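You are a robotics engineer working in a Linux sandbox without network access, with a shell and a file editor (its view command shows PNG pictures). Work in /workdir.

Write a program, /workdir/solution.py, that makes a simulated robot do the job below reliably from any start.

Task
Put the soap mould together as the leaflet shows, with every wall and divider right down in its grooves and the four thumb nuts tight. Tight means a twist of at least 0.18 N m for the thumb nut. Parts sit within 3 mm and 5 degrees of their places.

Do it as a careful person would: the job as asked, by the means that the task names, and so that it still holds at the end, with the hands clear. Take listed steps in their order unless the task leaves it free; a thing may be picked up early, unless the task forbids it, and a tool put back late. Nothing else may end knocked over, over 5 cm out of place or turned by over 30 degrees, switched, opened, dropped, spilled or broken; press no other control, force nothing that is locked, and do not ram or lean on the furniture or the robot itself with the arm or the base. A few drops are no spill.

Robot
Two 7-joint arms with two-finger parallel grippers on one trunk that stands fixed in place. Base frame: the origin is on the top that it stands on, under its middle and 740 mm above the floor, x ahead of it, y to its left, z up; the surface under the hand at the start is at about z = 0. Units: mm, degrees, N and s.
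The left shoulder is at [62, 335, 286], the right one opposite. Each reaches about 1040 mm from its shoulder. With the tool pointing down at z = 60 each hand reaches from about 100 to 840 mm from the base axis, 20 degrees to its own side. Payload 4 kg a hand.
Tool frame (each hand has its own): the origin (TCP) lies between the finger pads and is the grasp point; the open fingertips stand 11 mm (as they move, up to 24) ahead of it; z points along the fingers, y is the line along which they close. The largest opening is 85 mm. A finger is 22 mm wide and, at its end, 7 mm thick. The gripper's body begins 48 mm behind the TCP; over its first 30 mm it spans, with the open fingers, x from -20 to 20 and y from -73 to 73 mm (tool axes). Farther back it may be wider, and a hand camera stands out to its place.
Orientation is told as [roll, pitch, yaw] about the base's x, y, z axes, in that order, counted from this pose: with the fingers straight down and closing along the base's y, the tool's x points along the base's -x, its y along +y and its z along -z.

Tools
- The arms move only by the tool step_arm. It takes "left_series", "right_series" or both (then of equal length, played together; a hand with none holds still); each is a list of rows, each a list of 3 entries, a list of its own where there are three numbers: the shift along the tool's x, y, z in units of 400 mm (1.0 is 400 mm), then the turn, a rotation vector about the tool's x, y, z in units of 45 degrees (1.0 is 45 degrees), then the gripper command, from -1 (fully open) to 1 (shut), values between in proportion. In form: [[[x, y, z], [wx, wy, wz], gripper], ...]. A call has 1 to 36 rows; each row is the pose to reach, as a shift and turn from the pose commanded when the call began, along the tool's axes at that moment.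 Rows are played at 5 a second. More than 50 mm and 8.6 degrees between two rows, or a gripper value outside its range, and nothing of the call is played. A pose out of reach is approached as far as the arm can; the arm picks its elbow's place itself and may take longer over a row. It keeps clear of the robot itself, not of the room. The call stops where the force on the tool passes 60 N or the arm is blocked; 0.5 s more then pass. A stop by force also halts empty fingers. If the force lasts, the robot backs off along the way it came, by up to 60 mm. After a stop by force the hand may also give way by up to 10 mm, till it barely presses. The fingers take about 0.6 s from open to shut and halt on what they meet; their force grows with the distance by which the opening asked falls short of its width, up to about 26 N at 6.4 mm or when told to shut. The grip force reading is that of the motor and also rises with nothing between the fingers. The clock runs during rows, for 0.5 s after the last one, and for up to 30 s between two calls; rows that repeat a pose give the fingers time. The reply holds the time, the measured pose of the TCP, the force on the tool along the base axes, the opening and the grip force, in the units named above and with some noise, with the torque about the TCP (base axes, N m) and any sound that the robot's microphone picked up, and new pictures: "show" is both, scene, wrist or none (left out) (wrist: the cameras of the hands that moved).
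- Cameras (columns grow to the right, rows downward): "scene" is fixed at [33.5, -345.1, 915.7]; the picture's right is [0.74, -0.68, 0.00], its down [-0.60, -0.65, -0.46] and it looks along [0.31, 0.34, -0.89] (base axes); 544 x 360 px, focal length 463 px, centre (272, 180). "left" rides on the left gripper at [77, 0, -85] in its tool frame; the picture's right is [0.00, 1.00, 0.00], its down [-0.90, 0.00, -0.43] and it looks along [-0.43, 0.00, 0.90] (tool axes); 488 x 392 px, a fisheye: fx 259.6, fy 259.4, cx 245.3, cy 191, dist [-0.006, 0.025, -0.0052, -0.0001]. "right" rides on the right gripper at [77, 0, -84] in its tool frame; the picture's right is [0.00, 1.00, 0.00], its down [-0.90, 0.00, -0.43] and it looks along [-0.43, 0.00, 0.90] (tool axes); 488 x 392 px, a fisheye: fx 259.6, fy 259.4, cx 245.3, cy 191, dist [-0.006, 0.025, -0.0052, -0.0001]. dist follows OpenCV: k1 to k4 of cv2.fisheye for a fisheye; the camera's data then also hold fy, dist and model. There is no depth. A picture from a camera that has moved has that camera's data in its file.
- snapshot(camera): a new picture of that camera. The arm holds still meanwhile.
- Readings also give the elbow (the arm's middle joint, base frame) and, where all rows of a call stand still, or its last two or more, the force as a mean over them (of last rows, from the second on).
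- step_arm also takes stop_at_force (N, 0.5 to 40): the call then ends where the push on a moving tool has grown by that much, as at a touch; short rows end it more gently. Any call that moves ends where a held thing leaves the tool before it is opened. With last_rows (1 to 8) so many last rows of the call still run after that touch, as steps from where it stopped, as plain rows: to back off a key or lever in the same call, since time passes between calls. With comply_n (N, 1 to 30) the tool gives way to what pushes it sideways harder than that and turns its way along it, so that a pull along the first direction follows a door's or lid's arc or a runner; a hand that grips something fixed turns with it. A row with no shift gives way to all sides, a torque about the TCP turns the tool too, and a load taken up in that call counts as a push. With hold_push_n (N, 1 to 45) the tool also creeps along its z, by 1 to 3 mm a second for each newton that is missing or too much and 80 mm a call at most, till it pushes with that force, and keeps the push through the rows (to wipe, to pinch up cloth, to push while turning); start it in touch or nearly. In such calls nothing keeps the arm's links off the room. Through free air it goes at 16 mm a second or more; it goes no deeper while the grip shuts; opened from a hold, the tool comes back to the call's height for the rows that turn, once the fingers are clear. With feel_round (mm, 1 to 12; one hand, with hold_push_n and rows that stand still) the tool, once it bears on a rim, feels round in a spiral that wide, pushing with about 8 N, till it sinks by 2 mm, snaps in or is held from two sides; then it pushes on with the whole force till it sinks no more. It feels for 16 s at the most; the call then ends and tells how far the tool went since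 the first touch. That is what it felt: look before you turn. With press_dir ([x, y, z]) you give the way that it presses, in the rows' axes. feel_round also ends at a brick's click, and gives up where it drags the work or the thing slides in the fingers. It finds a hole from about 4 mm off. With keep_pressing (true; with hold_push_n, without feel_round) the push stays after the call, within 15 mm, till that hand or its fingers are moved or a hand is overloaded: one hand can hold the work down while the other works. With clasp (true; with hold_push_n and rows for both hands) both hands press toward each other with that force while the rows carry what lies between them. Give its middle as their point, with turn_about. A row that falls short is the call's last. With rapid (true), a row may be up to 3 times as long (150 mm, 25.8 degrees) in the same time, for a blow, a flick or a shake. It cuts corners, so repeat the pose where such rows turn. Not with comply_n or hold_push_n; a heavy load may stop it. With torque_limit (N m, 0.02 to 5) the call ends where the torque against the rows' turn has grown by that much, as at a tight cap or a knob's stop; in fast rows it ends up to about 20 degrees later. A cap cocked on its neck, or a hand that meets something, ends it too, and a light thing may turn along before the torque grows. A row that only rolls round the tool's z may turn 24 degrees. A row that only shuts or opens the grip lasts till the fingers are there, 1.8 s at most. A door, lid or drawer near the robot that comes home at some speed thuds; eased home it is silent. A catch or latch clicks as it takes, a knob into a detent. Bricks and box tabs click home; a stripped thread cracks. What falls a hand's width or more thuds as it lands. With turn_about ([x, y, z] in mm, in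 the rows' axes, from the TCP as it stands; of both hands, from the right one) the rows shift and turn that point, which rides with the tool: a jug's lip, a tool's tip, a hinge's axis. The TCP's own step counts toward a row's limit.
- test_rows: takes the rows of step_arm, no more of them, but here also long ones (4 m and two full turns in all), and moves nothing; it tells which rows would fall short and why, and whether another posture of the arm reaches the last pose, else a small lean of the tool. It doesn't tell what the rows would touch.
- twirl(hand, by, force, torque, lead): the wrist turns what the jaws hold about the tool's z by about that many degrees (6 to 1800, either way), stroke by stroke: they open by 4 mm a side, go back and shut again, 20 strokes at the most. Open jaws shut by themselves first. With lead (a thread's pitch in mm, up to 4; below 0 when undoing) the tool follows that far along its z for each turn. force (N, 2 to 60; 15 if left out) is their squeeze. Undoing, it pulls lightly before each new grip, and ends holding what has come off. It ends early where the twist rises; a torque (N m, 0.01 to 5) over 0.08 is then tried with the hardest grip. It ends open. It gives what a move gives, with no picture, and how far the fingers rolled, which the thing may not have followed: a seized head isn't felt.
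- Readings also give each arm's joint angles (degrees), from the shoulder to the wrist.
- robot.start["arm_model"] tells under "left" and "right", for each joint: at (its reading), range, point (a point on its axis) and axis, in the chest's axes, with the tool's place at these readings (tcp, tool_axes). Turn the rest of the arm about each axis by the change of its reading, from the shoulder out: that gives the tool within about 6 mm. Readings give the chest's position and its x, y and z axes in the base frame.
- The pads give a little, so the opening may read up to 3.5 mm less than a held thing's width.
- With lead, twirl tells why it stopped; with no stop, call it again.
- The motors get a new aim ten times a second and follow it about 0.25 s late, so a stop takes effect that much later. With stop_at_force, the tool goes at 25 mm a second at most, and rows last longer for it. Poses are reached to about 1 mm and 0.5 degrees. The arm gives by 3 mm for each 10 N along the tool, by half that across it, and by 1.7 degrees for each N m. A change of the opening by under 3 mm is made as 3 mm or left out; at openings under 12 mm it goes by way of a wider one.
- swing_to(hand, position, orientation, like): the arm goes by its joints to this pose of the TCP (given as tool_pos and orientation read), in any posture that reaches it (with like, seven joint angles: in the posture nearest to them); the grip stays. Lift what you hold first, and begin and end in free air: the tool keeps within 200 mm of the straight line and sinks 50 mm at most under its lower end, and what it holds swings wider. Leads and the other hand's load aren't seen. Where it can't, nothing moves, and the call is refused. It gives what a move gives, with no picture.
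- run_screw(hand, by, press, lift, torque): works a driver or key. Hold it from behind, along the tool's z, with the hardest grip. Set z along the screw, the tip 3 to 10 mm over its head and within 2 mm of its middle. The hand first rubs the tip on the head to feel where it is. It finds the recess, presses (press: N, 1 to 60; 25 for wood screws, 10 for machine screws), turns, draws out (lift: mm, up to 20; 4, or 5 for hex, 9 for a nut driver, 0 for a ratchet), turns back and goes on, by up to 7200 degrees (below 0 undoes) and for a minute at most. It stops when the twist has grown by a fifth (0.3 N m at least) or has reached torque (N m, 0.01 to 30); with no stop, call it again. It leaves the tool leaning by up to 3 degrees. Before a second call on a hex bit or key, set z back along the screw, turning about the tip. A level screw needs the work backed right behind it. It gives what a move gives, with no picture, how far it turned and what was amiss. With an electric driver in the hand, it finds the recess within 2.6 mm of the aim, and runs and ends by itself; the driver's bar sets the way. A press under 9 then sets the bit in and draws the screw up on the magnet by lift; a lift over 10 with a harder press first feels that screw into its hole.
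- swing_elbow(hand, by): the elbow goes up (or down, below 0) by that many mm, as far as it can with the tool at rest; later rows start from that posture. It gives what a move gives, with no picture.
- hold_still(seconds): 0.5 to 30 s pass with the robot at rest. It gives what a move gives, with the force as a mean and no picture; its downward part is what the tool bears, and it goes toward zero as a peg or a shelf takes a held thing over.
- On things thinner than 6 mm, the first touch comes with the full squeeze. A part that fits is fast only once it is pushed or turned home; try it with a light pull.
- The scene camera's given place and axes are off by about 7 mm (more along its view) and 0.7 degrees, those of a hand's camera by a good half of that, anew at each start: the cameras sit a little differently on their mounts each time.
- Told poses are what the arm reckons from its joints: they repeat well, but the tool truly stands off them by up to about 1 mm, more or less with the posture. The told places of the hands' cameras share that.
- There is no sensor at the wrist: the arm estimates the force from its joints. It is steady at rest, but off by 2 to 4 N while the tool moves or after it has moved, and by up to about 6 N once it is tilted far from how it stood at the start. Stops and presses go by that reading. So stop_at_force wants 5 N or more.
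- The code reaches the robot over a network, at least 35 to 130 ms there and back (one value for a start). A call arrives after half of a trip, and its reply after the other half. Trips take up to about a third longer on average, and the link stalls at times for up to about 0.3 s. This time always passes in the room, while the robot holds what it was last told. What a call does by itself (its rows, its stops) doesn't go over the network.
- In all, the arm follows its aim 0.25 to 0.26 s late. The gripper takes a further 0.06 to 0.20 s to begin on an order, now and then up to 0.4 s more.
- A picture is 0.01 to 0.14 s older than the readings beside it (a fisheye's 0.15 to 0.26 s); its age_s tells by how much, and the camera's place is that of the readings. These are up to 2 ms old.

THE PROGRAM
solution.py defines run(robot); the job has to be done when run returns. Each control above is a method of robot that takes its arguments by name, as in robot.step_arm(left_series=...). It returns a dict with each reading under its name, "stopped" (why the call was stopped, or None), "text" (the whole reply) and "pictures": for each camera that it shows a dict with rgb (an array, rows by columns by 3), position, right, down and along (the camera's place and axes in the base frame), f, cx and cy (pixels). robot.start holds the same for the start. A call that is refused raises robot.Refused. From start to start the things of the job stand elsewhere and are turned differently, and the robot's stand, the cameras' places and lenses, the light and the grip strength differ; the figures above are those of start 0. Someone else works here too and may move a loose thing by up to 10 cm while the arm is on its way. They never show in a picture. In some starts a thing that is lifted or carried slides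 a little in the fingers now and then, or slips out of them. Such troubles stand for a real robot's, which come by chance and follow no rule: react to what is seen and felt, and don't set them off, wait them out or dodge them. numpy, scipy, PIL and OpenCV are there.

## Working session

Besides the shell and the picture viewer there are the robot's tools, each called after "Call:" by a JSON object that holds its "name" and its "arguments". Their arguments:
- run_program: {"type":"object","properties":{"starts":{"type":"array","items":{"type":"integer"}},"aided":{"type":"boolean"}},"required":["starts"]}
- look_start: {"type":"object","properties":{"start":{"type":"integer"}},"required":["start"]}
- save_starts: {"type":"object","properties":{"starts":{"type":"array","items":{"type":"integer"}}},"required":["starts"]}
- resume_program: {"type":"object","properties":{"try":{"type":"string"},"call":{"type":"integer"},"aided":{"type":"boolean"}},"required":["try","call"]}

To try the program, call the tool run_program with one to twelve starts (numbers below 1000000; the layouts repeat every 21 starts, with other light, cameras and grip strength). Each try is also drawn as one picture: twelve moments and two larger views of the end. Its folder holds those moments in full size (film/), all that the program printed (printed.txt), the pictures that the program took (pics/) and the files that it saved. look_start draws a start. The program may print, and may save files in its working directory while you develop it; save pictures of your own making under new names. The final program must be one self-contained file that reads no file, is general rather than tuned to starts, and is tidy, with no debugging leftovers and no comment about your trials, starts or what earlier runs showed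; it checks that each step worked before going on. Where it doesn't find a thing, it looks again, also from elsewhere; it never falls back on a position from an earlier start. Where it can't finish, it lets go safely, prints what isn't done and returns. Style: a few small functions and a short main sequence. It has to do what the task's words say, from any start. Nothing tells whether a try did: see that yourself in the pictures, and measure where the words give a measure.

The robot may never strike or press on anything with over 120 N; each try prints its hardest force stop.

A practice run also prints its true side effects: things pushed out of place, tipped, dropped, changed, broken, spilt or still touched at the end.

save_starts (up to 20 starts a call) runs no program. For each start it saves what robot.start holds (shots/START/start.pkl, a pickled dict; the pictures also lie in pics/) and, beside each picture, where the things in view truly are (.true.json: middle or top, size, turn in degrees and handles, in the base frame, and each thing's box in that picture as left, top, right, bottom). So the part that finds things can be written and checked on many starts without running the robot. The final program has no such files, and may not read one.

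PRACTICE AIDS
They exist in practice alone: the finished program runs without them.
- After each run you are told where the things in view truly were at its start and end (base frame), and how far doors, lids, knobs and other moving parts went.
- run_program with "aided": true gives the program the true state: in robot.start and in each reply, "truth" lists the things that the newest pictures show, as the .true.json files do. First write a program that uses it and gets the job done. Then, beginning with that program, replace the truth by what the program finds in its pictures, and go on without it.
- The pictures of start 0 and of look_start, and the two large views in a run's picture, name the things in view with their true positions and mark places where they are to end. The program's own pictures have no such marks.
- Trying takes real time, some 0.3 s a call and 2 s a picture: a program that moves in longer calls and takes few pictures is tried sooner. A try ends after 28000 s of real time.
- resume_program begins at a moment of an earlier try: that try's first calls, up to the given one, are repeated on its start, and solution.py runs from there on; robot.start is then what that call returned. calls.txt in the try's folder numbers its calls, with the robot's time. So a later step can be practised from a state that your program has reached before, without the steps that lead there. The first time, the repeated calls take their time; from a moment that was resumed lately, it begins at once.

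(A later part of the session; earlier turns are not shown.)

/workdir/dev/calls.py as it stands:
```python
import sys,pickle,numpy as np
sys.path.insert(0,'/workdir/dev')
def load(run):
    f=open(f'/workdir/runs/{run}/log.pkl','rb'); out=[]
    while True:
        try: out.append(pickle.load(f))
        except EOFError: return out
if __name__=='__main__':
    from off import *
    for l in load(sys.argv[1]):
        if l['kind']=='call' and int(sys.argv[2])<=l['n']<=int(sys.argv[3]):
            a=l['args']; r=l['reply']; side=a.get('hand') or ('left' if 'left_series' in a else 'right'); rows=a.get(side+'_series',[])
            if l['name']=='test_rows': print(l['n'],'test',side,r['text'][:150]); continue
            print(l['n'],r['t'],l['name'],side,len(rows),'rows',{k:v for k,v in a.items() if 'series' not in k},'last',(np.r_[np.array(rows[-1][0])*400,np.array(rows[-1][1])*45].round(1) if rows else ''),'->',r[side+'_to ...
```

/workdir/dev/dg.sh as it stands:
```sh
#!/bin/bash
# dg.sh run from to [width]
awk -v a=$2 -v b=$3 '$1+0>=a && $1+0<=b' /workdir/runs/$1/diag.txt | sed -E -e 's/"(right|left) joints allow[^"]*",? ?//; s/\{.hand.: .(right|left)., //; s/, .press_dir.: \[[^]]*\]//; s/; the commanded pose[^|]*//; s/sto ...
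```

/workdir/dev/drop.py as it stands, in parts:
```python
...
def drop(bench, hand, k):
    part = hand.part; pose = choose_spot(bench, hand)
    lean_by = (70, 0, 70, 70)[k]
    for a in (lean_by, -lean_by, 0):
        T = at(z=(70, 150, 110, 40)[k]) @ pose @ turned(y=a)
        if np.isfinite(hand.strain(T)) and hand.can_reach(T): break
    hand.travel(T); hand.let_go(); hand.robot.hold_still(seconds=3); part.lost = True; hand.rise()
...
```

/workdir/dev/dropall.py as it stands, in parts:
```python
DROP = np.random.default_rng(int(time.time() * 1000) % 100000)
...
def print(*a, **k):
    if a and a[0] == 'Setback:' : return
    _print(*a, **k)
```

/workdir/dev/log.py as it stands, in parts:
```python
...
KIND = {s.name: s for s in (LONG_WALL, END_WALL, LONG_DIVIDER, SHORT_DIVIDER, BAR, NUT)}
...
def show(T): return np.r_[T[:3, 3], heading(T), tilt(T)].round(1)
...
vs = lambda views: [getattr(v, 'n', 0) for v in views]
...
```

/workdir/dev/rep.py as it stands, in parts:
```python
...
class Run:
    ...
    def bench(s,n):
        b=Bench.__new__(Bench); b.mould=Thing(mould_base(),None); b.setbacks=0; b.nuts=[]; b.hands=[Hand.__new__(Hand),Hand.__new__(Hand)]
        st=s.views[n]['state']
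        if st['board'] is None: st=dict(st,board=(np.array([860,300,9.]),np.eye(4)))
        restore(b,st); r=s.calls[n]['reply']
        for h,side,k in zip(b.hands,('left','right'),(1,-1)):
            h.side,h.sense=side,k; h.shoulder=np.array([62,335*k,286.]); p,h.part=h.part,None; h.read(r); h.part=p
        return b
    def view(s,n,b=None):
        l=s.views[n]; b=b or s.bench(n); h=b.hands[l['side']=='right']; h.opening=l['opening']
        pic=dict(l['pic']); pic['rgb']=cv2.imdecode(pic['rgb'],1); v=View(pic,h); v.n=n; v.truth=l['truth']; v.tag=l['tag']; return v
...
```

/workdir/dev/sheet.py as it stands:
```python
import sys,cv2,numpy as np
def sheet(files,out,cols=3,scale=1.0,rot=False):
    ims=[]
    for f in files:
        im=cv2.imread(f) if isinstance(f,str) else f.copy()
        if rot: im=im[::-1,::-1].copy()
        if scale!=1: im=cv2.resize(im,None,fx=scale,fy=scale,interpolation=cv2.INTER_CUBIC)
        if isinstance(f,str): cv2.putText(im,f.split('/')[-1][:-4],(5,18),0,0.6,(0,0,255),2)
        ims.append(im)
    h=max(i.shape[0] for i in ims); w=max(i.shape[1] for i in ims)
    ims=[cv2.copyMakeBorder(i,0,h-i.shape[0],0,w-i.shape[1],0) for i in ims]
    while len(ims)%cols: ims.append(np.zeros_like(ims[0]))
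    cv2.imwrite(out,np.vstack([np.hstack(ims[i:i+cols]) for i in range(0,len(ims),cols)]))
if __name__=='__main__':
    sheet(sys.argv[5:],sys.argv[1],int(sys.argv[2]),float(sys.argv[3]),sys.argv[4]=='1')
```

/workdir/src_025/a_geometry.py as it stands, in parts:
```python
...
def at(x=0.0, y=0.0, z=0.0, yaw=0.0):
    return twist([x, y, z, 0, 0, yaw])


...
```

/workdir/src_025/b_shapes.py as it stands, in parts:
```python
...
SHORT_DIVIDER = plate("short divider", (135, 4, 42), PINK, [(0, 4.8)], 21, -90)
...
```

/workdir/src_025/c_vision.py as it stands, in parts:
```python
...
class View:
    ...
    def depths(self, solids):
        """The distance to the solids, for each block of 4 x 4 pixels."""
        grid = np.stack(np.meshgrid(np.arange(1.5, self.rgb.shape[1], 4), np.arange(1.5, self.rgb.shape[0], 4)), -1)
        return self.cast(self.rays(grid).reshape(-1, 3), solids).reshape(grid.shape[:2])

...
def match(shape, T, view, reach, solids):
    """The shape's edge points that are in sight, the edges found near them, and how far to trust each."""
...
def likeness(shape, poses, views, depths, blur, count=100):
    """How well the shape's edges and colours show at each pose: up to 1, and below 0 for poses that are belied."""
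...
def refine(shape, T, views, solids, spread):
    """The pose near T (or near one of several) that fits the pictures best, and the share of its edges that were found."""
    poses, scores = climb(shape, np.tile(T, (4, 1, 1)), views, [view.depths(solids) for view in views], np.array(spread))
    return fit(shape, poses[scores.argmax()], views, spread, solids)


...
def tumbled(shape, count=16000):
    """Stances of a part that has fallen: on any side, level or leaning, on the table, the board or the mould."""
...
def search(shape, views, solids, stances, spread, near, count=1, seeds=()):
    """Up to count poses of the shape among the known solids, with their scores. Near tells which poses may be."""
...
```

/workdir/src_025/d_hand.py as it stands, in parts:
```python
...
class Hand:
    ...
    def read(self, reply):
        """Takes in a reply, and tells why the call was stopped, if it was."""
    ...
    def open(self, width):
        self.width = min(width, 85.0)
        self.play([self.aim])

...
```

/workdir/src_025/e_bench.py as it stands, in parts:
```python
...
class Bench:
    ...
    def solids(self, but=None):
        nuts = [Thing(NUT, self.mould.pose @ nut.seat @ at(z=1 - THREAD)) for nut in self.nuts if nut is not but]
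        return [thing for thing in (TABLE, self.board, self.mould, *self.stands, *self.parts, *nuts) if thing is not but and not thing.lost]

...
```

```bash
cd /workdir && dev/dg.sh 025_start153 448 500 230; dev/dg.sh 025_start153 819 857 230; cat /tmp/v1.py
```

```text
 448 743.9 hold_still right {'seconds': 1} pos [378.0, -163.5, 173.9] F [-0.7, -1.3, 0.4] w 36.0 | None 
 448 743.9 FORCED DROP clamp bar 0.40 [ 377.8 -163.4 155.8 -179.3 0.3]
 448 743.9 MISHAP in install dropped
 448 743.9 install clamp bar 2 setbacks 1
 448 743.9 look_around base [401.3 146.2 27. 1.7 0. ]
 457 758.7 mould [451, 453, 455, 457] q 0.87 moved [ 0.8 -0.5 -0.1] T[-1.1 0.3 -0. ] dyaw 0 tilt 0
 457 758.7 look_around clamp bar [ 377.8 -163.4 155.8 -179.3 0.3]
 466 772.4 -> search clamp bar [460, 462] [ 378. -164. 25. 0.2 0. ] 0.33 cpu 2.5
 466 772.4 pick clamp bar [ 378. -164. 25. 0.2 0. ] 
 467 772.4 -> choose_pick right grip [ 0. 0. 18.2 0. 0. 0. ] roll 43 tilt 0
 471 779.9 -> refine clamp bar [469, 471] q 0.46 moved [ 2. 1.2 -0. 0. -0. -0. ] T[ 2. 1.2 -10. ] dyaw -0 tilt 0
 471 779.9 -> search clamp bar [469, 471] [ 375.7 -164.9 25. 0.8 0. ] 0.40 [ 384. -203.5 25. 179.7 0. ] -0.27
 471 779.9 -> refine clamp bar [469, 471] q 0.40 moved [ 0.3 0.2 -0. 0. 0. 0.1] T[ 2. 0.7 -10. ] dyaw -1 tilt 0
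 471 779.9 MISHAP in relocate the clamp bar is not where it was
 472 783.3 install clamp bar 2 setbacks 2
 472 783.3 look_around base [402.1 145.7 27. 1.6 0. ]
 481 798.4 mould [475, 477, 479, 481] q 0.88 moved [ 0. 0.1 -0. ] T[-1.1 0.1 -0. ] dyaw 0 tilt 0
 481 798.4 look_around clamp bar [ 378. -164. 25. -179.8 0. ]
 490 811.6 -> search clamp bar [484, 486] [ 377.8 -163.3 25. -178.9 0. ] 0.29 cpu 2.6
 490 811.6 pick clamp bar [ 377.8 -163.3 25. -178.9 0. ] 
 491 811.6 -> choose_pick right grip [ 0. 0. 18.2 0. 0. 0. ] roll 42 tilt 0
 495 819.0 -> refine clamp bar [493, 495] q 0.39 moved [ 1.7 0.2 -0. -0. -0. -1.1] T[ 1.9 -0.5 -10. ] dyaw -0 tilt 0
 495 819.0 -> search clamp bar [493, 495] [ 376.3 -164.6 25. 0.8 0. ] 0.42 [ 383.7 -205.1 25. -179. 0. ] -0.28 cpu 1.7
 495 819.0 -> refine clamp bar [493, 495] q 0.39 moved [-0.1 1.2 -0. 0. 0. -0.7] T[ 1.9 -0.5 -10. ] dyaw -0 tilt 0
 495 819.0 MISHAP in relocate the clamp bar is not where it was
 496 822.9 install clamp bar 2 setbacks 3
 496 822.9 look_around base [402.1 145.9 27. 1.5 0. ]
 819 1353.3 hold_still right {'seconds': 1} pos [378.7, -45.3, 174.4] F [-0.8, 1.5, 2.9] w 36.0 | None 
 819 1353.3 FORCED DROP clamp bar 0.28 [ 381.8 -44.5 157. -179.3 0.2]
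 819 1353.3 MISHAP in install dropped
 819 1353.3 install clamp bar 1 setbacks 10
 819 1353.3 look_around base [402.1 146.2 27. 1.6 0. ]
 828 1367.6 mould [822, 824, 826, 828] q 0.83 moved [-0. -0.5 -0.1] T[-1. 0.2 -0. ] dyaw 0 tilt 0
 828 1367.6 look_around clamp bar [ 381.8 -44.5 157. -179.3 0.2]
 837 1380.4 -> search clamp bar [831, 833] [385.1 -45. 25. 1. 0. ] 0.33 cpu 2.3
 837 1380.4 pick clamp bar [385.1 -45. 25. 1. 0. ] 
 839 1386.0 -> choose_pick left grip [ 0. 0. 18.2 0. 0. 0. ] roll 125 tilt 0
 843 1394.7 -> refine clamp bar [841, 843] q 0.36 moved [ 2.1 -1.1 -0. -0. -0. -0.2] T[ -2.3 0.1 -10. ] dyaw 0 tilt 0
 843 1394.7 -> search clamp bar [841, 843] [386.5 -46.2 25. 0.3 0. ] 0.44 [404.4 -2.6 25. 1.4 0. ] -0.13 cpu 1.6
 843 1394.7 -> refine clamp bar [841, 843] q 0.35 moved [ 0.8 0.1 -0. -0. -0. 0.5] T[ -2.3 0.1 -10. ] dyaw 0 tilt 0
 843 1394.7 -> relocate [387.3 -46.1 25. 0.8 0. ] T[ -2.3 0.1 -10. ] dyaw 0 tilt 0 cpu 2.6
 844 1394.7 -> choose_pick left grip [ 0. 0. 18.2 0. 0. 0. ] roll 125 tilt 0
 849 1405.7 MISHAP in grasp the fingers did not get round the clamp bar
 850 1406.6 install clamp bar 1 setbacks 11
 850 1406.6 pick clamp bar [387.3 -46.1 25. 0.8 0. ] 
 851 1406.6 -> choose_pick left grip [ 0. 0. 18.2 0. 0. 0. ] roll 125 tilt 0
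 855 1411.9 -> refine clamp bar [853, 855] q 0.33 moved [ 0.4 -8.4 -0. 0. 0. -1.8] T[ -1.8 0.5 -10. ] dyaw -0 tilt 0
 855 1411.9 -> search clamp bar [853, 855] [387.6 -53.7 25. -0.9 0. ] 0.44 [ 405.9 -2.5 25. -178.6 0. ] -0.15
 855 1411.9 -> refine clamp bar [853, 855] q 0.32 moved [ 0.1 -0.8 -0. 0. 0. -0. ] T[ -1.8 0.5 -10. ] dyaw -0 tilt 0
 855 1411.9 MISHAP in relocate the clamp bar is not where it was
 857 1420.4 END cpu 189 rss 176
import sys
sys.path.insert(0,'/workdir/dev')
from rep import *
R=Run(sys.argv[1]); ns=[n for n in R.views if int(sys.argv[2])<=n<=int(sys.argv[3])]
print(ns)
ims=[]
for n in ns:
    v=R.view(n); im=v.rgb[...,::-1].copy(); cv2.putText(im,str(n),(5,18),0,0.6,(0,0,255),2); ims.append(im)
while len(ims)%2: ims.append(ims[0]*0)
cv2.imwrite('/workdir/v/t.png',np.vstack([np.hstack(ims[i:i+2]) for i in range(0,len(ims),2)]))
```

```bash
cd /workdir && dev/dg.sh 025_start155 470 510 230; dev/dg.sh 025_start155 570 630 200;  python3 /tmp/v1.py 025_start155 480 489
```

```text
 470 846.0 hold_still right {'seconds': 1} pos [381.3, -459.8, 279.7] F [0.4, 0.1, -0.7] w 26.4 | None 
 470 846.0 FORCED DROP short divider 0.94 [357.9 204.3 152.5 179.9 0.1]
 470 846.0 MISHAP in install dropped
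 470 846.0 install short divider 3 setbacks 1
 470 846.0 look_around base [361.1 140. 27. 0.1 0. ]
 478 856.4 mould [472, 474, 476, 478] q 0.79 moved [ 0.1 -0.3 0. ] T[0.8 0.3 0. ] dyaw -0 tilt 0
 478 856.4 look_around short divider [357.9 204.3 152.5 179.9 0.1]
 486 865.3 -> search short divider [480, 482] [359.7 153.5 30. -89.8 0. ] -0.34 cpu 2.8
 486 865.3 -> search short divider [480, 482] [402.8 211.3 23.4 -31.4 83.9] -0.82 cpu 2.5
 486 865.3 survey
 507 903.3 -> search short divider [488, 490] [408.7 139.5 30. -90.3 0. ] -0.45 cpu 5.5
 507 903.3 -> search short divider [488, 490] [340.2 76.2 17.5 103.4 70.1] -1.00 cpu 5.0
 507 903.3 MISHAP in seek no short divider is in sight
 507 903.3 install short divider 3 setbacks 2
 507 903.3 pick short divider [ 404.3 -205.1 30. 180. 0. ] 
 508 903.3 -> choose_pick right grip [17. 0. 22.6 0. 0. 0. ] roll 37 tilt 0
 575 1020.6 mould [569, 571, 573, 575] q 0.81 moved [-1.1 -0.5 -0.2] T[ 1. 0.2 -0. ] dyaw -0 tilt 0
 575 1020.6 survey
 596 1050.7 -> search short divider [577, 579] [ 286.5 -261.7 30. 0.1 0. ] -0.49 cpu 4.3
 596 1050.7 -> search short divider [577, 579] [386.9 171.8 22.1 0.2 91.5] -0.96 cpu 4.4
 596 1050.7 MISHAP in seek no short divider is in sight
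 596 1050.7 install short divider 1 setbacks 1
 596 1050.7 look_around base [361. 139.8 27. 0.2 0. ]
 605 1071.9 mould [599, 601, 603, 605] q 0.83 moved [ 0.2 -0.1 -0. ] T[ 0.8 0.4 -0. ] dyaw -0 tilt 0
 605 1071.9 survey
 626 1101.0 -> search short divider [607, 609] [ 274.3 -300.8 30. 1. 0. ] -0.50 cpu 5.1
 626 1101.0 -> search short divider [607, 609] [399.5 149.7 20.8 -99. 79.1] -0.94 cpu 5.3
 626 1101.0 MISHAP in seek no short divider is in sight
 626 1101.0 install short divider 1 setbacks 2
 626 1101.0 look_around base [361.2 139.6 27. 0.1 0. ]
[480, 482, 484, 486, 488]
```

View /workdir/v/t.png

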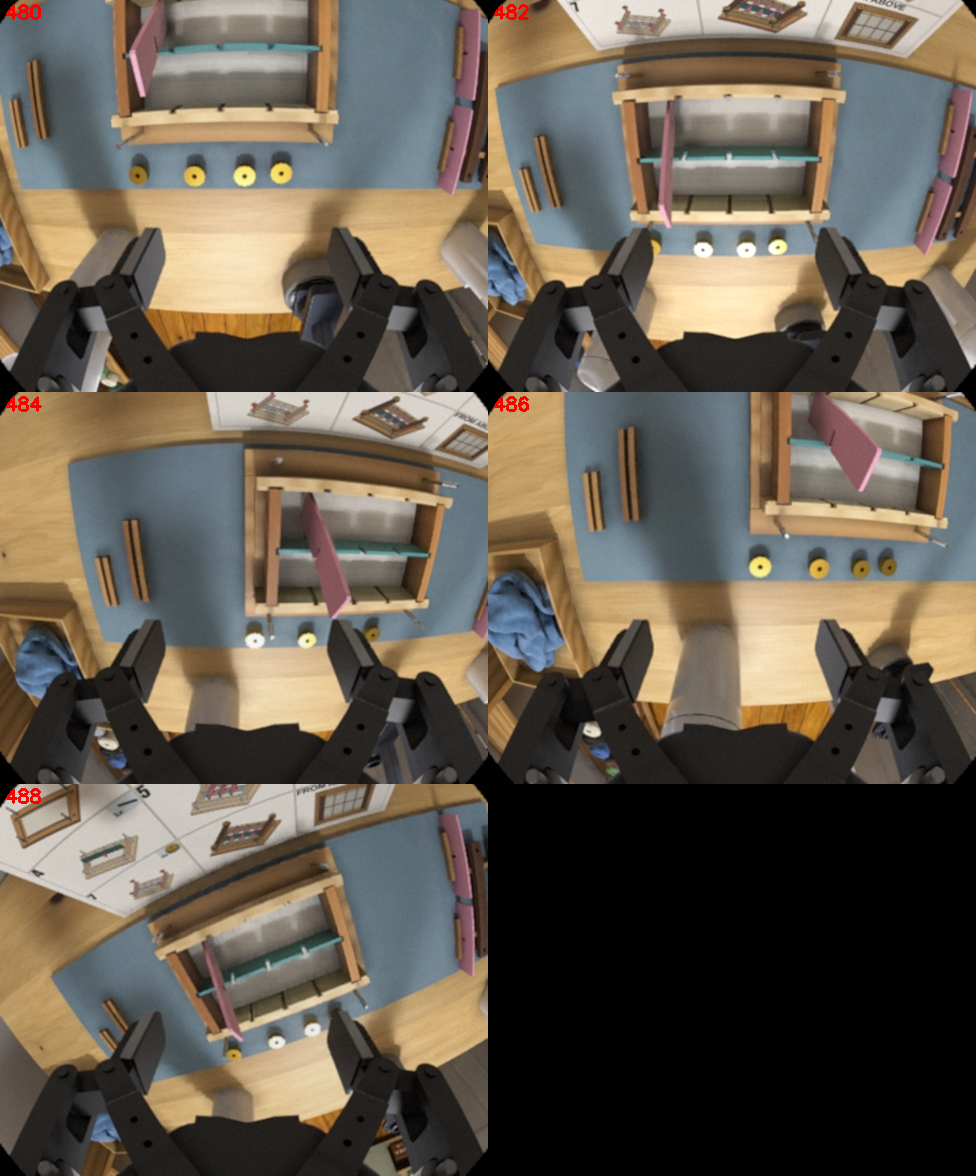

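```bash
cd /workdir && sed -n '/^def search/,/^def find_board/p' src/c_vision.py; cat > /tmp/d1.py <<'E'
exec(open('/workdir/dev/rep.py').read())
r=Run('025_start155'); b=r.bench(486); vs=[r.view(n) for n in (480,482,484,486)]
print([t for t in vs[-1].truth if t['name']=='short divider'])
T=at(371,204,93,-1)
sol=b.solids()
d=[v.depths(sol) for v in vs]
T2,q=refine(SHORT_DIVIDER,T,vs,sol,(4,4,4,12,3,3)); print(show(T2),q,likeness(SHORT_DIVIDER,np.array([T,T2]),vs,d,1.2),likeness(SHORT_DIVIDER,np.array([T,T2]),vs,d,4,40))
for k in range(4):
    print([(show(T),round(s,2)) for T,s in search(SHORT_DIVIDER,vs,sol,*tumbled(SHORT_DIVIDER),b.covers)])
E
python3 /tmp/d1.py
```

```text
def search(shape, views, solids, stances, spread, near, count=1, seeds=()):
    """Up to count poses of the shape among the known solids, with their scores. Near tells which poses may be."""
    def possible(poses, depth):
        """Which poses go no deeper than this into anything, and are not a second sight of a part that is known."""
        new = [(shape, T) for T, _ in found]
        return near(poses) & (clearance(shape.boxes[:1], poses, solids + new) > -depth) & (clearance(np.zeros((1, 2, 3)), poses, alike + new) > 4)

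    def without(parts):
        """The depths, with nothing left to see where these parts account for the picture."""
        return [np.where(cv2.erode(view.depths(parts), None) > 1e6, depth, 0) for view, depth in zip(views, depths)]

    alike = [(shape, T @ slot) for solid, T in solids for member, slot in solid.members if member is shape]
    found, depths = [], [view.depths(solids) for view in views]
    depths = without(alike)
    slides = [at(x=share * shape.size[0]) for share in np.linspace(-0.5, 0.5, 81)]
    poses = np.concatenate([guesses(shape, view, depth, part) for view, depth, part in zip(views, depths, np.array_split(stances, len(views)))])
    poses = np.array([*seeds, *poses[near(poses)]]).reshape(-1, 4, 4)
    poses = poses[np.argsort(-likeness(shape, poses, views, depths, 4, 40))[:800 * count]]
    while len(found) < count and len(poses := poses[possible(poses, 6)]):
        best, _ = climb(shape, np.array([*seeds, *distinct(shape, poses, 12)]), views, depths, spread, 6)
        best, _ = best_of(shape, combined(best, slides), views, depths, 2.5)
        best, scores = climb(shape, best, views, depths, np.r_[4, spread[1:]], 10)
        scores -= ~possible(best, 3)
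        found.append((best[scores.argmax()], scores.max()))
        depths = without([(shape, found[-1][0])])
    return found


def find_board(views):
[{'name': 'short divider', 'centre': [256.0, -205.0, 30.0], 'size': [135.0, 4.0, 42.0], 'yaw': 0.0, 'tilt': 0, 'foot_top_z': [9.0, 51.0]}, {'name': 'short divider', 'centre': [404.0, -205.0, 30.0], 'size': [135.0, 4.0, 42.0], 'yaw': 0.0, 'tilt': 0, 'foot_top_z': [9.0, 51.0]}, {'name': 'short divider', 'centre': [372.0, 199.0, 93.0], 'size': [135.0, 4.0, 42.0], 'yaw': 10.0, 'tilt': 56, 'foot_top_z': [26.0, 161.0]}]
[366.4 199.4  88.5  -7.6  19.3] 0.3093256735086873 [-0.4 -0.2] [-0.1  0. ]
[(array([392.3, 160.7,  22.5,  74. ,  90.9]), np.float64(-0.87))]
[(array([361.1, 208.9,  20.4, -46.5,  90.7]), np.float64(-0.79))]
[(array([ 339.7,  178.9,   23.1, -150.3,   83.2]), np.float64(-0.89))]
[(array([ 357.6,  157.7,   21.8, -175.6,   81.4]), np.float64(-0.94))]
```

```bash
cd /workdir && dev/dg.sh 025_start158 82 371 190 | grep -v "look_around\|install\| mould \["; python3 /tmp/v1.py 025_start158 92 103
```

```text
 82 176.8 hold_still right {'seconds': 1} pos [379.7, -460.0, 281.0] F [-0.4, -0.6, -1.0] w 85.2 | None 
 82 176.8 FORCED DROP long wall 0.44 [377.6 261.9 157.7 42.4 0.1]
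 90 189.7 -> refine base [84, 86, 88, 90] q 0.58 moved [69.6 70. 0. 0. -0. 0. ] T[ 0.3 -0.7 -0. ] dyaw 0 tilt 0 cpu 6.4
 98 205.1 -> search long wall [92, 94] [ 73.5 557.4 34. -179.8 0. ] 0.08 cpu 2.4
 98 205.1 -> search long wall [92, 94] [161.9 413.6 28.9 -89.1 116.9] 0.12 cpu 2.2
 98 205.1 pick long wall [161.9 413.6 28.9 89.7 63.1] fallen
 99 205.1 -> choose_pick left grip [ -17. -18.1 0. 0. -127.3 127.3] roll -82 tilt 27
 103 217.4 -> refine long wall [101, 103] q 0.49 moved [-0.6 2.3 0.9 -9. 0.1 -1.9] T[ 191. -135. 27.7] dyaw -46 tilt 77
 103 217.4 -> search long wall [101, 103] [160.7 449.2 28.5 88.6 72.5] 0.17 [ 94.4 523.5 35.3 90.7 51.7] 0.05 cpu 1.8
 103 217.4 -> refine long wall [101, 103] q 0.40 moved [-3.5 0.5 0.2 -0.2 -0.1 -1.5] T[ 190.7 -167.6 27. ] dyaw -45 tilt 77
 103 217.4 -> refine long wall [101, 103] q 0.53 moved [-2.6 -0.4 -0.3 0.3 0. 0.3] T[ 256.1 -242.9 19.5] dyaw -49 tilt 77
 103 217.4 MISHAP in relocate the long wall is not where it was
 112 234.7 -> refine base [106, 108, 110, 112] q 0.56 moved [70.2 70.3 0. 0. -0. 0. ] T[ 0.1 -1. -0. ] dyaw -0 tilt 0 cpu 6.7
 120 250.1 -> search long wall [114, 116] [126.9 560.1 34. 179.9 0. ] 0.04 cpu 2.5
 120 250.1 -> search long wall [114, 116] [426.7 144.6 91.6 89. 108.1] 0.60 cpu 2.4
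 120 250.1 pick long wall [426.7 144.6 91.6 89. 108.1] fallen
 121 250.1 -> choose_pick left grip [ 51. -14.2 0. 90. 0. 0. ] roll 57 tilt 18
 125 262.1 -> refine long wall [123, 125] q 0.45 moved [ 4.2 -4.1 1.3 -8.8 -0.5 -1.4] T[-140.2 -8.7 -48.2] dyaw 2 tilt 12
 125 262.1 -> search long wall [123, 125] [476.7 212.4 32.6 -90.1 27.3] 0.25 [425.5 80. 72.2 89.4 24.6] 0.15 cpu 1.7
 125 262.1 -> refine long wall [123, 125] q 0.53 moved [ 0.9 -0. -3.4 -0. -0.6 0. ] T[-127.3 66.5 25.5] dyaw -48 tilt 77
 125 262.1 -> refine long wall [123, 125] q 0.53 moved [-0.3 -0. -3.5 -0.1 -1.6 0.1] T[-143. 60.5 -22.1] dyaw 0 tilt 12
 125 262.1 MISHAP in relocate the long wall is not where it was
 134 279.1 -> refine base [128, 130, 132, 134] q 0.57 moved [70.2 69.9 0. 0. -0. 0. ] T[-0. -0.9 -0. ] dyaw -0 tilt 0 cpu 6.6
 142 295.2 -> search long wall [136, 138] [ 55.9 293.8 34. 172.9 0. ] 0.06 cpu 2.3
 142 295.2 -> search long wall [136, 138] [167.5 384.1 35.9 -88. 124. ] 0.15 cpu 2.1
 142 295.2 pick long wall [167.5 384.1 35.9 88.3 56. ] fallen
 143 295.2 -> choose_pick left grip [ -51. -18.1 0. 0. -127.3 127.3] roll -97 tilt 34
 147 307.6 -> refine long wall [145, 147] q 0.59 moved [ 8.2 7.9 0.7 -9.2 0.1 2.2] T[ 188.3 -114.6 25. ] dyaw -48 tilt 77
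 147 307.6 -> search long wall [145, 147] [161.7 363.4 28. 90.3 65.4] 0.18 [ 78.5 371.1 73.7 -170.2 178.8] 0.03 cpu 2.0
 147 307.6 -> refine long wall [145, 147] q 0.60 moved [ 0.4 -2. 0. 0.3 0.1 0.2] T[188.5 -85.8 25.2] dyaw -48 tilt 77
 147 307.6 -> refine long wall [145, 147] q 0.39 moved [-2.2 0.4 6.2 -1. -0.8 -1.5] T[270.3 -93.6 -12.5] dyaw 65 tilt 77
 147 307.6 -> relocate [162.5 363.8 29.8 90.4 65.1] T[188.5 -85.8 25.2] dyaw -48 tilt 77 notches 52 other -192 cpu 3.7
 150 316.4 -> choose_pick right grip [ -53.8 -17.9 0. -8.6 -123.1 123.1] roll -5 tilt 26
 154 324.1 -> refine long wall [152, 154] q 0.34 moved [-13.8 18. -1.1 -22.8 -0.2 -0.5] T[195. -71.8 41.9] dyaw -48 tilt 77
 154 324.1 -> search long wall [152, 154] [175.5 377.4 38.8 21.1 177. ] 0.14 [ 79.5 281. 85.2 26.8 2.3] 0.00 cpu 1.8
 154 324.1 -> refine long wall [152, 154] q 0.33 moved [-4.1 -0.4 5.7 0.5 -2.1 -0.1] T[176.2 -95.5 22. ] dyaw -63 tilt 77
 154 324.1 -> refine long wall [152, 154] q 0.28 moved [-8. -0.6 2.6 -0.8 -1. 0.7] T[ 211.5 -136.8 -40.5] dyaw 63 tilt 12
 154 324.1 MISHAP in relocate the long wall is not where it was
 164 344.0 -> refine base [158, 160, 162, 164] q 0.56 moved [69.7 70. 0. 0. 0. -0.1] T[ 0.3 -0.9 -0. ] dyaw -0 tilt 0 cpu 6.9
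 172 360.0 -> search long wall [166, 168] [ 80.1 559.4 34. 179.1 0. ] -0.03 cpu 2.3
 172 360.0 -> search long wall [166, 168] [428.3 212.8 86.4 -88.3 71.8] 0.61 cpu 1.7
 172 360.0 pick long wall [428.3 212.8 86.4 88.4 108.2] fallen
 173 360.0 -> choose_pick left grip [ 51. -14.2 0. 90. 0. 0. ] roll 68 tilt 18
 177 370.8 -> refine long wall [175, 177] q 0.31 moved [-16.2 12.6 -1.8 -8.9 -0.6 -0.4] T[-83.1 81.1 -19.6] dyaw -46 tilt 77
 177 370.8 -> search long wall [175, 177] [477.3 258.7 51.5 -98.8 168. ] 0.16 [316.3 238.9 83.9 32.7 107.6] 0.11 cpu 1.7
 177 370.8 -> refine long wall [175, 177] q 0.54 moved [ 2. -0.3 12. 0.1 0.4 -0.1] T[-129. 21.5 15.1] dyaw -35 tilt 77
 177 370.8 -> refine long wall [175, 177] q 0.33 moved [-0.4 1.1 1.6 5.9 0.2 0.5] T[ 35.6 38.4 -27.4] dyaw 9 tilt 77
 177 370.8 -> relocate [480. 256.5 39.9 89.8 12.1] T[-129. 21.5 15.1] dyaw -48 tilt 77 notches 1 other -62 cpu 3.3
 178 370.8 -> choose_pick left grip [17. 0. 16.8 0. 0. 0. ] roll 76 tilt 12
 182 378.9 -> refine long wall [180, 182] q 0.41 moved [ 1.5 -1.1 -1.1 3.7 0.6 0.2] T[-130.3 20.1 16. ] dyaw -48 tilt 77
 182 378.9 -> search long wall [180, 182] [481.2 371.3 37.4 89.9 9.5] 0.29 [448.1 193.9 95.7 75.7 3.8] -0.22 cpu 1.9
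 182 378.9 -> refine long wall [180, 182] q 0.59 moved [ 3.8 -0.2 1. -0. 0.1 -0.2] T[-130.3 -97.1 16.7] dyaw -48 tilt 77
 182 378.9 -> relocate [481.3 375.1 38.3 89.8 9.6] T[-130.3 -97.1 16.7] dyaw -48 tilt 77 notches 61 other -32 cpu 3.2
 183 378.9 -> choose_pick left grip [ 0. 0. 16.8 0. 0. 0. ] roll 92 tilt 10
 189 393.0 MISHAP in grasp the fingers did not get round the long wall
 190 394.2 pick long wall [481.3 375.1 38.3 89.8 9.6] fallen
 191 394.2 -> choose_pick left grip [ 0. 0. 16.8 0. 0. 0. ] roll 92 tilt 10
 195 398.6 -> refine long wall [193, 195] q 0.36 moved [ 3.2 -1.2 -0.9 3.8 0.7 0.2] T[-131.7 -100.3 17.4] dyaw -48 tilt 77
 195 398.6 -> search long wall [193, 195] [482.4 341.1 37.2 90. 7.1] 0.24 [593.6 428.1 49.2 93.3 146.4] 0.21 cpu 1.8
 195 398.6 -> refine long wall [193, 195] q 0.55 moved [-1. -0.2 0.9 0.1 0.3 0. ] T[-131.5 -62.1 16.9] dyaw -48 tilt 77
 195 398.6 -> refine long wall [193, 195] q 0.66 moved [ 0.1 -1. 0.6 19.9 -0.8 -3.9] T[-241.5 -150.2 5.7] dyaw -48 tilt 77
 195 398.6 -> relocate [592.5 428.2 49.3 90. 126.5] T[-241.5 -150.2 5.7] dyaw -48 tilt 77 notches -9 other -158 cpu 3.4
 196 398.6 -> choose_pick left grip [ 51. -14.2 0. 90. 0. 0. ] roll 108 tilt 36
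 200 407.7 -> refine long wall [198, 200] q 0.45 moved [ 1. 0.1 -6.8 -12.2 0.2 -0.8] T[-247. -151.3 1.8] dyaw -46 tilt 77
 200 407.7 -> search long wall [198, 200] [473.4 397.4 49. -88. 100.7] 0.09 [472.1 418.1 26.3 97.5 88.4] 0.02 cpu 1.9
 200 407.7 -> refine long wall [198, 200] q 0.45 moved [ 3.9 -2.9 -0.6 -1.9 0.8 0.5] T[-122.5 -115.5 3. ] dyaw -50 tilt 77
 200 407.7 -> refine long wall [198, 200] q 0.36 moved [ 2.4 -0. 3.7 1.3 -0.5 -0.2] T[-117.1 -142.1 28.6] dyaw -56 tilt 77
 200 407.7 -> relocate [598. 429.3 53.2 -89. 41.3] T[-247. -151.3 1.8] dyaw -49 tilt 77 notches 3 other -146 cpu 3.5
 201 407.7 -> choose_pick left grip [ -51. -14.2 0. 0. -127.3 127.3] roll 110 tilt 49
 207 422.4 MISHAP in grasp the fingers did not get round the long wall
 208 423.4 pick long wall [598. 429.3 53.2 -89. 41.3] fallen
 209 423.4 -> choose_pick left grip [ 51. -14.2 -0. 0. -127.3 127.3] roll 92 tilt 49
 213 428.2 -> refine long wall [211, 213] q 0.42 moved [ 0. 5.1 -10. 5.4 -0.4 0.8] T[-244.3 -151.4 12.7] dyaw -50 tilt 77
 213 428.2 -> search long wall [211, 213] [ 492.7 505. 58.2 -177.2 171.5] 0.38 [495.6 408.8 33. 82.8 9.1] 0.06 cpu 1.8
 213 428.2 -> refine long wall [211, 213] q 0.42 moved [-1.3 -4.1 -3.7 0.1 0.3 -2.4] T[-137.9 -226.3 -7.3] dyaw 45 tilt 77
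 213 428.2 -> refine long wall [211, 213] q 0.33 moved [ 4.3 2.8 -6.6 -3.4 1. 1.9] T[-141.4 -135.2 28.3] dyaw -43 tilt 77
 213 428.2 MISHAP in relocate the long wall is not where it was
 222 447.3 -> refine base [216, 218, 220, 222] q 0.57 moved [70.6 69.5 -0. 0. -0. -0.1] T[-0.3 -0.4 -0. ] dyaw 0 tilt 0 cpu 6.9
 225 459.5 left {} pos [541.5, 355.7, 241.8] F [1.1, -0.8, -0.9] w 85.2 | r3 the arm was blocked (hand on something outside)| ['the left wrist leant on something, up to 104 N', 'hardest pres
 233 470.1 -> refine base [227, 229, 231, 233] q 0.56 moved [69.9 69.9 -0. 0. -0. 0. ] T[-0.2 -0.3 -0. ] dyaw 0 tilt 0 cpu 7.0
 233 470.1 survey
 245 500.7 swing_to left 'position': [380.0, 460.0, 280.0], 'orientation': [0, 0, 180], 'like': [0, 10, 0, 105, 0, 70, 20]} pos [380.5, 460.0, 280.1] F [1.4, -2.3, -1.4] w 85.2 | None | ['ha
 255 516.5 -> search long wall [235, 237] [ 80.7 557.4 34. 176.7 0. ] -0.01 cpu 3.9
 255 516.5 -> search long wall [235, 237] [436. 129.3 53.3 90.1 11.2] 0.19 cpu 4.8
 255 516.5 pick long wall [436. 129.3 53.3 90.1 11.2] fallen
 257 527.2 -> choose_pick left grip [ 0. 0. 16.8 0. 0. 0. ] roll 60 tilt 11
 261 533.9 -> refine long wall [259, 261] q 0.46 moved [ 7. -13.9 -2.2 -3.2 -0.6 0. ] T[-165.2 3.7 -1.3] dyaw -0 tilt 12
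 261 533.9 -> search long wall [259, 261] [324.7 168.2 97.2 82.3 171.9] 0.29 [480. 94.8 41.4 -89.7 18.9] 0.23 cpu 1.9
 261 533.9 -> refine long wall [259, 261] q 0.30 moved [-0.1 -1.8 0.4 -5.7 1.9 0.3] T[-38.9 -28.1 -50.1] dyaw 89 tilt 12
 261 533.9 -> refine long wall [259, 261] q 0.42 moved [-1.6 0.1 -6.6 0. -4.7 0.4] T[-198.2 43.4 11.8] dyaw 0 tilt 12
 261 533.9 -> relocate [482.2 96.6 35.2 -90.1 19. ] T[-198.2 43.4 11.8] dyaw 0 tilt 12 notches -50 other -62 cpu 3.6
 262 533.9 -> choose_pick left grip [ 3.3 -0. 26.2 12.6 -0. 179.6] roll 43 tilt 20
 266 543.4 -> refine long wall [264, 266] q 0.48 moved [ 5.9 -2. -7.7 1.2 -0.5 -0.6] T[-198.8 49.6 19.5] dyaw 1 tilt 12
 266 543.4 -> search long wall [264, 266] [482.3 201.8 29.7 -90.2 20.3] 0.32 [533. 210.6 36.3 -99.5 21.2] 0.10 cpu 1.8
 266 543.4 -> refine long wall [264, 266] q 0.58 moved [ 0.1 -0.1 -15.9 0. 0.8 0. ] T[-136.8 76.5 40.3] dyaw -48 tilt 77
 266 543.4 -> refine long wall [264, 266] q 0.38 moved [ 1.6 -0.9 2.4 1.7 0. 0.2] T[-180.1 68.7 16.7] dyaw -39 tilt 77
 266 543.4 -> relocate [487.8 201.5 14.7 -90. 20.4] T[-136.8 76.5 40.3] dyaw -48 tilt 77 notches 35 other -69 cpu 3.4
 266 543.4 -> choose_pick none
 267 543.4 -> choose_push left [ 487.8 62.4 33.4 -180. 0. ] [-0. 35.]
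 271 554.9 -> refine long wall [269, 271] q 0.53 moved [ 8.4 1.3 -6.4 -36.9 -0.4 0.1] T[-140.2 84.8 45.8] dyaw -48 tilt 77
 271 554.9 -> search long wall [269, 271] [497.2 311.5 39. -88.2 24.7] 0.27 [570.2 260. 33.5 -98.8 7.6] 0.19 cpu 1.8
 271 554.9 -> refine long wall [269, 271] q 0.43 moved [-1.7 6.6 -1.4 0.5 0.4 -3.6] T[-151.7 -35.6 19.9] dyaw -46 tilt 77
 271 554.9 -> refine long wall [269, 271] q 0.49 moved [-4. -3. -4.6 -1. -0.1 1.3] T[-216.4 13.5 25.6] dyaw -41 tilt 77
 271 554.9 -> relocate [491.2 193.2 9.2 -89.9 16.5] T[-140.2 84.8 45.8] dyaw -48 tilt 77 notches -1 other -58 cpu 3.4
 274 563.1 -> choose_push right [ 499.7 54.2 27.9 -179.9 0. ] [-0. 35.]
 276 569.2 right {'stop_at_force': 7} pos [499.2, 53.3, 52.4] F [-2.4, -1.3, 0.9] w 0.0 | r7 TOUCH| ['hardest press of base, trunk or arm so far: 92 N', 'stops so far: 1']
 277 570.2 MISHAP in pick the long wall lay too close to something
 278 571.2 pick long wall [491.2 193.2 9.2 -89.9 16.5] fallen
 278 571.2 -> choose_pick none
 279 571.2 -> choose_push right [ 499.7 54.2 27.9 -179.9 0. ] [-0. 35.]
 283 576.9 -> refine long wall [281, 283] q 0.39 moved [ 1.4 1.6 -3.8 -2.7 -0.1 0.1] T[-140.7 86.2 49.9] dyaw -48 tilt 77
 283 576.9 -> search long wall [281, 283] [507.7 178.3 30. -89.7 17.9] 0.39 [515.1 130.2 98. 88.8 136.7] -0.04 cpu 1.7
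 283 576.9 -> refine long wall [281, 283] q 0.46 moved [-4.2 0. 0.4 0.5 0.2 -0.1] T[-156.9 95.5 24.7] dyaw -48 tilt 77
 283 576.9 -> relocate [491.7 191.8 5.1 -89.9 19.2] T[-140.7 86.2 49.9] dyaw -48 tilt 77 notches -26 other -51 cpu 2.9
 283 576.9 MISHAP in choose_push no hand can get at the long wall
 293 595.9 -> refine base [287, 289, 291, 293] q 0.57 moved [69.6 70.5 0. 0. -0. 0. ] T[ 0.2 -0.9 -0. ] dyaw 0 tilt 0 cpu 6.8
 301 613.9 -> search long wall [295, 297] [171.1 414.5 34. -88.6 0. ] 0.04 cpu 2.4
 301 613.9 -> search long wall [295, 297] [459.9 138. 53.9 -95.2 173.5] 0.07 cpu 2.0
 301 613.9 survey
 322 648.4 -> search long wall [303, 305] [ 87.4 557.7 34. -179.2 0. ] -0.02 cpu 5.0
 322 648.4 -> search long wall [303, 305] [355.9 531.3 37.3 -29. 178. ] 0.08 cpu 5.1
 322 648.4 MISHAP in seek no long wall is in sight
 331 672.2 -> refine base [325, 327, 329, 331] q 0.57 moved [69.9 69.9 -0. 0. -0. 0.1] T[ 0.3 -0.7 -0. ] dyaw -0 tilt 0 cpu 7.0
 331 672.2 survey
 352 712.4 -> search long wall [333, 335] [ 80.2 560.4 34. 176.9 0. ] 0.03 cpu 4.7
 352 712.4 -> search long wall [333, 335] [465.6 149.7 64.5 -90. 3.4] 0.29 cpu 4.6
 352 712.4 pick long wall [465.6 149.7 64.5 -90. 3.4] fallen
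 354 723.6 -> choose_pick left grip [ 0. 0. 16.8 0. 0. 0. ] roll -118 tilt 3
 358 730.2 -> refine long wall [356, 358] q 0.39 moved [-7.1 -2.2 13.3 1.7 3.5 0.1] T[-113.2 121.2 -22.9] dyaw -48 tilt 77
 358 730.2 -> search long wall [356, 358] [493.2 189.3 24.4 87.1 161.8] 0.47 [ 444. 164.4 51.5 -101.1 177.7] 0.32 cpu 1.7
 358 730.2 -> refine long wall [356, 358] q 0.52 moved [ 1.2 0.3 -1.9 0.1 0.5 0.2] T[-141.9 87.5 28.7] dyaw -48 tilt 77
 358 730.2 -> refine long wall [356, 358] q 0.52 moved [ 0.5 -0.1 0.3 0.2 -0.3 0. ] T[-93.1 114.1 3.8] dyaw -52 tilt 77
 358 730.2 -> relocate [492.9 190.5 26.3 -90. 18.1] T[-141.9 87.5 28.7] dyaw -48 tilt 77 notches -45 other -69 cpu 3.2
 358 730.2 -> choose_pick none
 359 730.2 -> choose_push left [492.8 51.5 45.1 180. 0. ] [ 0. 35.]
 363 740.7 -> refine long wall [361, 363] q 0.44 moved [ 8.2 12.4 -4.2 -36.3 -4.7 1.6] T[-154.9 95.7 28.9] dyaw -49 tilt 77
 363 740.7 -> search long wall [361, 363] [497.5 214. 31.2 90.3 26.5] 0.48 [531. 277.6 93.7 -90.3 20.4] 0.38 cpu 1.7
 363 740.7 -> refine long wall [361, 363] q 0.39 moved [-0.2 -0.1 -1.8 -0.6 -0.2 0.1] T[-145.8 64.3 25.5] dyaw -48 tilt 77
 363 740.7 -> refine long wall [361, 363] q 0.54 moved [-2.7 -2.1 -2.2 1. -0. 0.9] T[-177.2 -2.2 -37.1] dyaw -49 tilt 77
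 363 740.7 -> relocate [526.8 282.6 91.3 90.6 21.4] T[-175.8 -4.6 -36.3] dyaw -49 tilt 77 notches 6 other 0 cpu 3.2
 364 740.7 -> choose_push left [495.3 281.8 81.1 -88.5 0. ] [35. 0.9]
 368 756.2 left {'stop_at_force': 10} pos [526.9, 282.8, 81.2] F [-3.1, 0.0, 2.8] w 0.0 | r9 TOUCH| ['hardest press of base, trunk or arm so far: 92 N', 'stops so far: 1']
 369 757.0 MISHAP in pick the long wall lay too close to something
 371 761.3 END cpu 212 rss 180
[92, 94, 96, 98, 101, 103]
```

View /workdir/v/t.png

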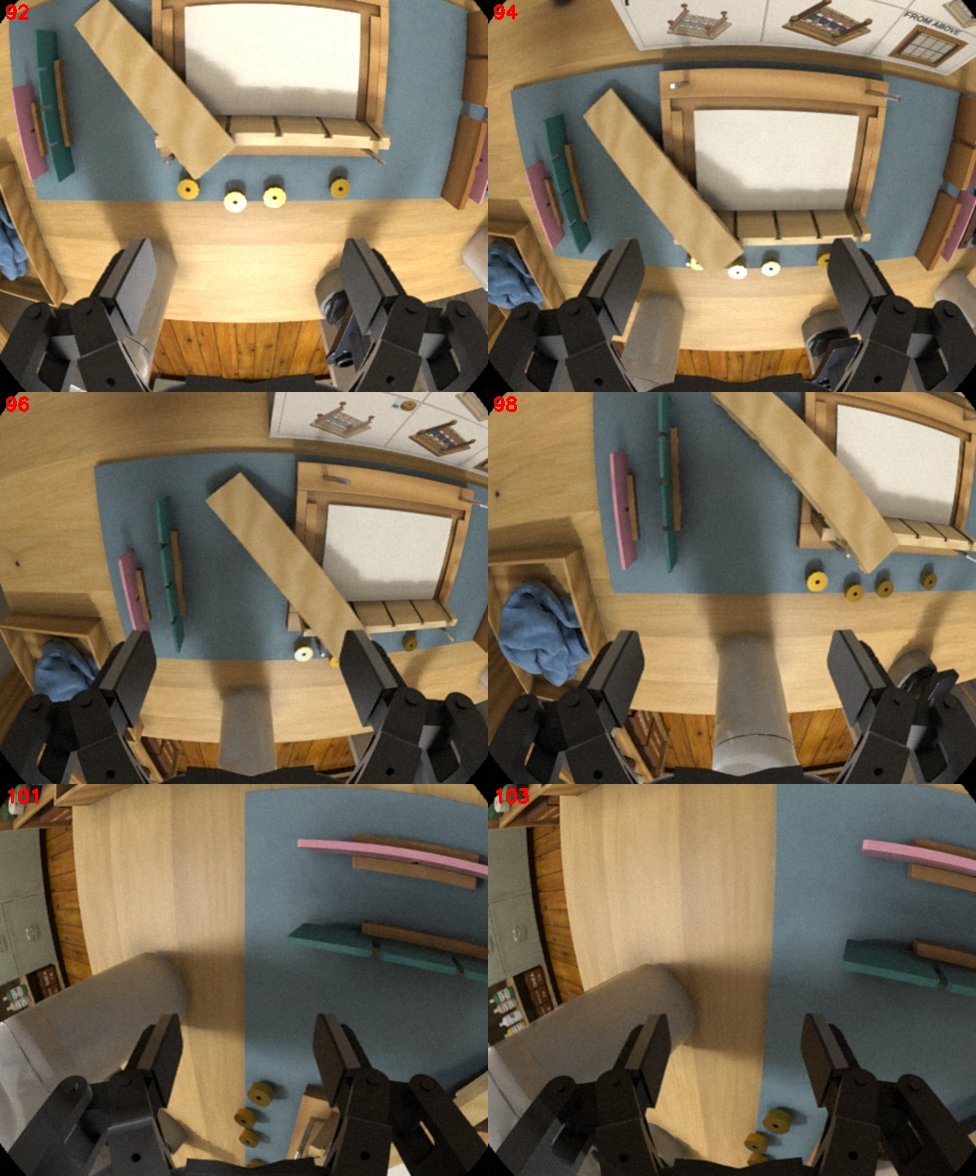

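```bash
cd /workdir && cat > dev/mkbench.py <<'E'
"""Collects (run, shape, view numbers, truth) for searches that followed a drop."""
import re,glob,sys,pickle
exec(open('/workdir/dev/rep.py').read())
cases=[]
for d in sorted(glob.glob('/workdir/runs/025_*'))+['/workdir/runs/'+n for n in ('022_start150','021_start145','019_start115','019_start118')]:
    name=d.split('/')[-1]; r=Run(name); lines=open(d+'/diag.txt').read().split('\n'); pend=None
    for l in lines:
        m=re.match(r'\s*(\d+) .*FORCED DROP ([a-z ]+) \d',l) or re.match(r'\s*(\d+) .*MISHAP in \w+ the ([a-z ]+) slipped',l)
        if m: pend=m.group(2)
        m=re.match(r'\s*(\d+) .*-> search ([a-z ]+) \[(\d+), (\d+)\]',l)
        if m and pend and m.group(2)==pend:
            ns=[n for n in r.views if int(m.group(3))<=n<=int(m.group(1))]
            if r.views[ns[0]]['tag']!='look_around': pend=None; continue
            b=r.bench(ns[-1]); shape=KIND[pend]
            known=[T@slot for solid,T in b.solids() for mem,slot in solid.members if mem is shape]
            tr={tuple(t['centre']):t for n in ns for t in r.views[n]['truth'] if t['name']==pend}
            tr=[t for t in tr.values() if all(norm(K[:3,3]-t['centre'])>12 for K in known)]
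            print(name,pend,ns,[(t['centre'],t['yaw'],t['tilt']) for t in tr])
            if tr: cases.append(dict(run=name,shape=pend,ns=ns,truth=tr[-1],log=[r.views[n] for n in ns]+[r.calls[n] for n in ns]))
            pend=None
pickle.dump(cases,open('/workdir/dev/dropcases.pkl','wb'))
E
python3 dev/mkbench.py
```

```text
025_start153 long wall [66, 68, 70, 72] [([377.0, 269.0, 34.0], -34.0, 90)]
025_start153 end wall [216, 218, 220, 222] [([451.0, -123.0, 34.0], 0.0, 0)]
025_start153 short divider [314, 316, 318, 320] [([375.0, 337.0, 30.0], 0.0, 0)]
025_start153 short divider [375, 377, 379, 381] [([327.0, -137.0, 30.0], 0.0, 0)]
025_start153 clamp bar [460, 462, 464, 466] [([378.0, -164.0, 15.0], -90.0, 0)]
025_start153 clamp bar [831, 833, 835, 837] [([385.0, -46.0, 15.0], -89.0, 0)]
025_start154 end wall [146, 148, 150, 152] [([396.0, 217.0, 75.0], -180.0, 22)]
025_start154 long divider [288, 290, 292, 294] [([381.0, 173.0, 56.0], -71.0, 92)]
025_start154 short divider [390, 392, 394, 396] [([398.0, 21.0, 71.0], 0.0, 22)]
025_start154 clamp bar [481, 483, 485, 487] [([373.0, -195.0, 27.0], -90.0, 0)]
025_start155 long wall [66, 68, 70, 72] [([301.0, 211.0, 69.0], -62.0, 9)]
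025_start155 end wall [313, 315, 317, 319] [([396.0, 131.0, 95.0], 84.0, 90)]
025_start155 long divider [423, 425, 427, 429] [([358.0, 165.0, 73.0], -74.0, 15)]
025_start155 short divider [480, 482, 484, 486] [([372.0, 199.0, 93.0], 10.0, 56)]
025_start156 end wall [122, 124, 126, 128] [([435.0, -52.0, 15.0], -1.0, 90)]
025_start156 clamp bar [383, 385, 387, 389] [([387.0, -49.0, 15.0], -83.0, 0)]
025_start157 end wall [120, 122, 124, 126] [([391.0, -77.0, 34.0], 0.0, 0)]
025_start157 end wall [178, 180, 182, 184] [([390.0, 115.0, 95.0], 91.0, 90)]
025_start157 long divider [572, 574, 576, 578] [([335.0, 329.0, 11.0], -20.0, 90)]
025_start157 short divider [650, 652, 654, 656] [([315.0, 421.0, 42.0], 1.0, 0)]
025_start157 short divider [734, 736, 738, 740] [([395.0, -133.0, 30.0], -1.0, 0)]
025_start157 clamp bar [806, 808, 810, 812] [([325.0, -98.0, 15.0], -90.0, 0)]
025_start158 long wall [92, 94, 96, 98] [([351.0, 278.0, 55.0], 42.0, 77)]
025_start159 long wall [66, 68, 70, 72] [([360.0, 219.0, 52.0], -49.0, 0)]
025_start159 end wall [209, 211, 213, 215] [([334.0, -40.0, 34.0], -180.0, 0)]
025_start159 long divider [267, 269, 271, 273] [([387.0, 199.0, 61.0], -59.0, 99)]
025_start159 short divider [406, 408, 410, 412] [([356.0, -42.0, 30.0], 0.0, 0)]
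025_start159 clamp bar [489, 491, 493, 495] [([382.0, -39.0, 15.0], -90.0, 0)]
025_start160 long wall [62, 64, 66, 68] [([379.0, 292.0, 26.0], 0.0, 63)]
025_start160 long wall [166, 168, 170, 172] [([379.0, 370.0, 34.0], 0.0, 0)]
025_start160 long wall [197, 199, 201, 203] [([353.0, 211.0, 52.0], -62.0, 0)]
025_start160 long divider [332, 334, 336, 338] [([432.0, 312.0, 20.0], -12.0, 63)]
025_start160 short divider [441, 443, 445, 447] [([390.0, 302.0, 11.0], 0.0, 90)]
025_start160 clamp bar [615, 617, 619, 621] [([380.0, -37.0, 15.0], -89.0, 0)]
022_start150 short divider [251, 253, 255, 257] [([330.0, -30.0, 11.0], 1.0, 90)]
021_start145 short divider [264, 266, 268, 270] [([448.0, -199.0, 30.0], 0.0, 0)]
021_start145 short divider [311, 313, 315, 317] [([328.0, -90.0, 11.0], 0.0, 90)]
019_start115 clamp bar [266, 268, 270, 272] [([309.0, -315.0, 25.0], -91.0, 0)]
019_start118 clamp bar [325, 327, 329, 331] [([358.0, -375.0, 6.0], -90.0, 0)]
```

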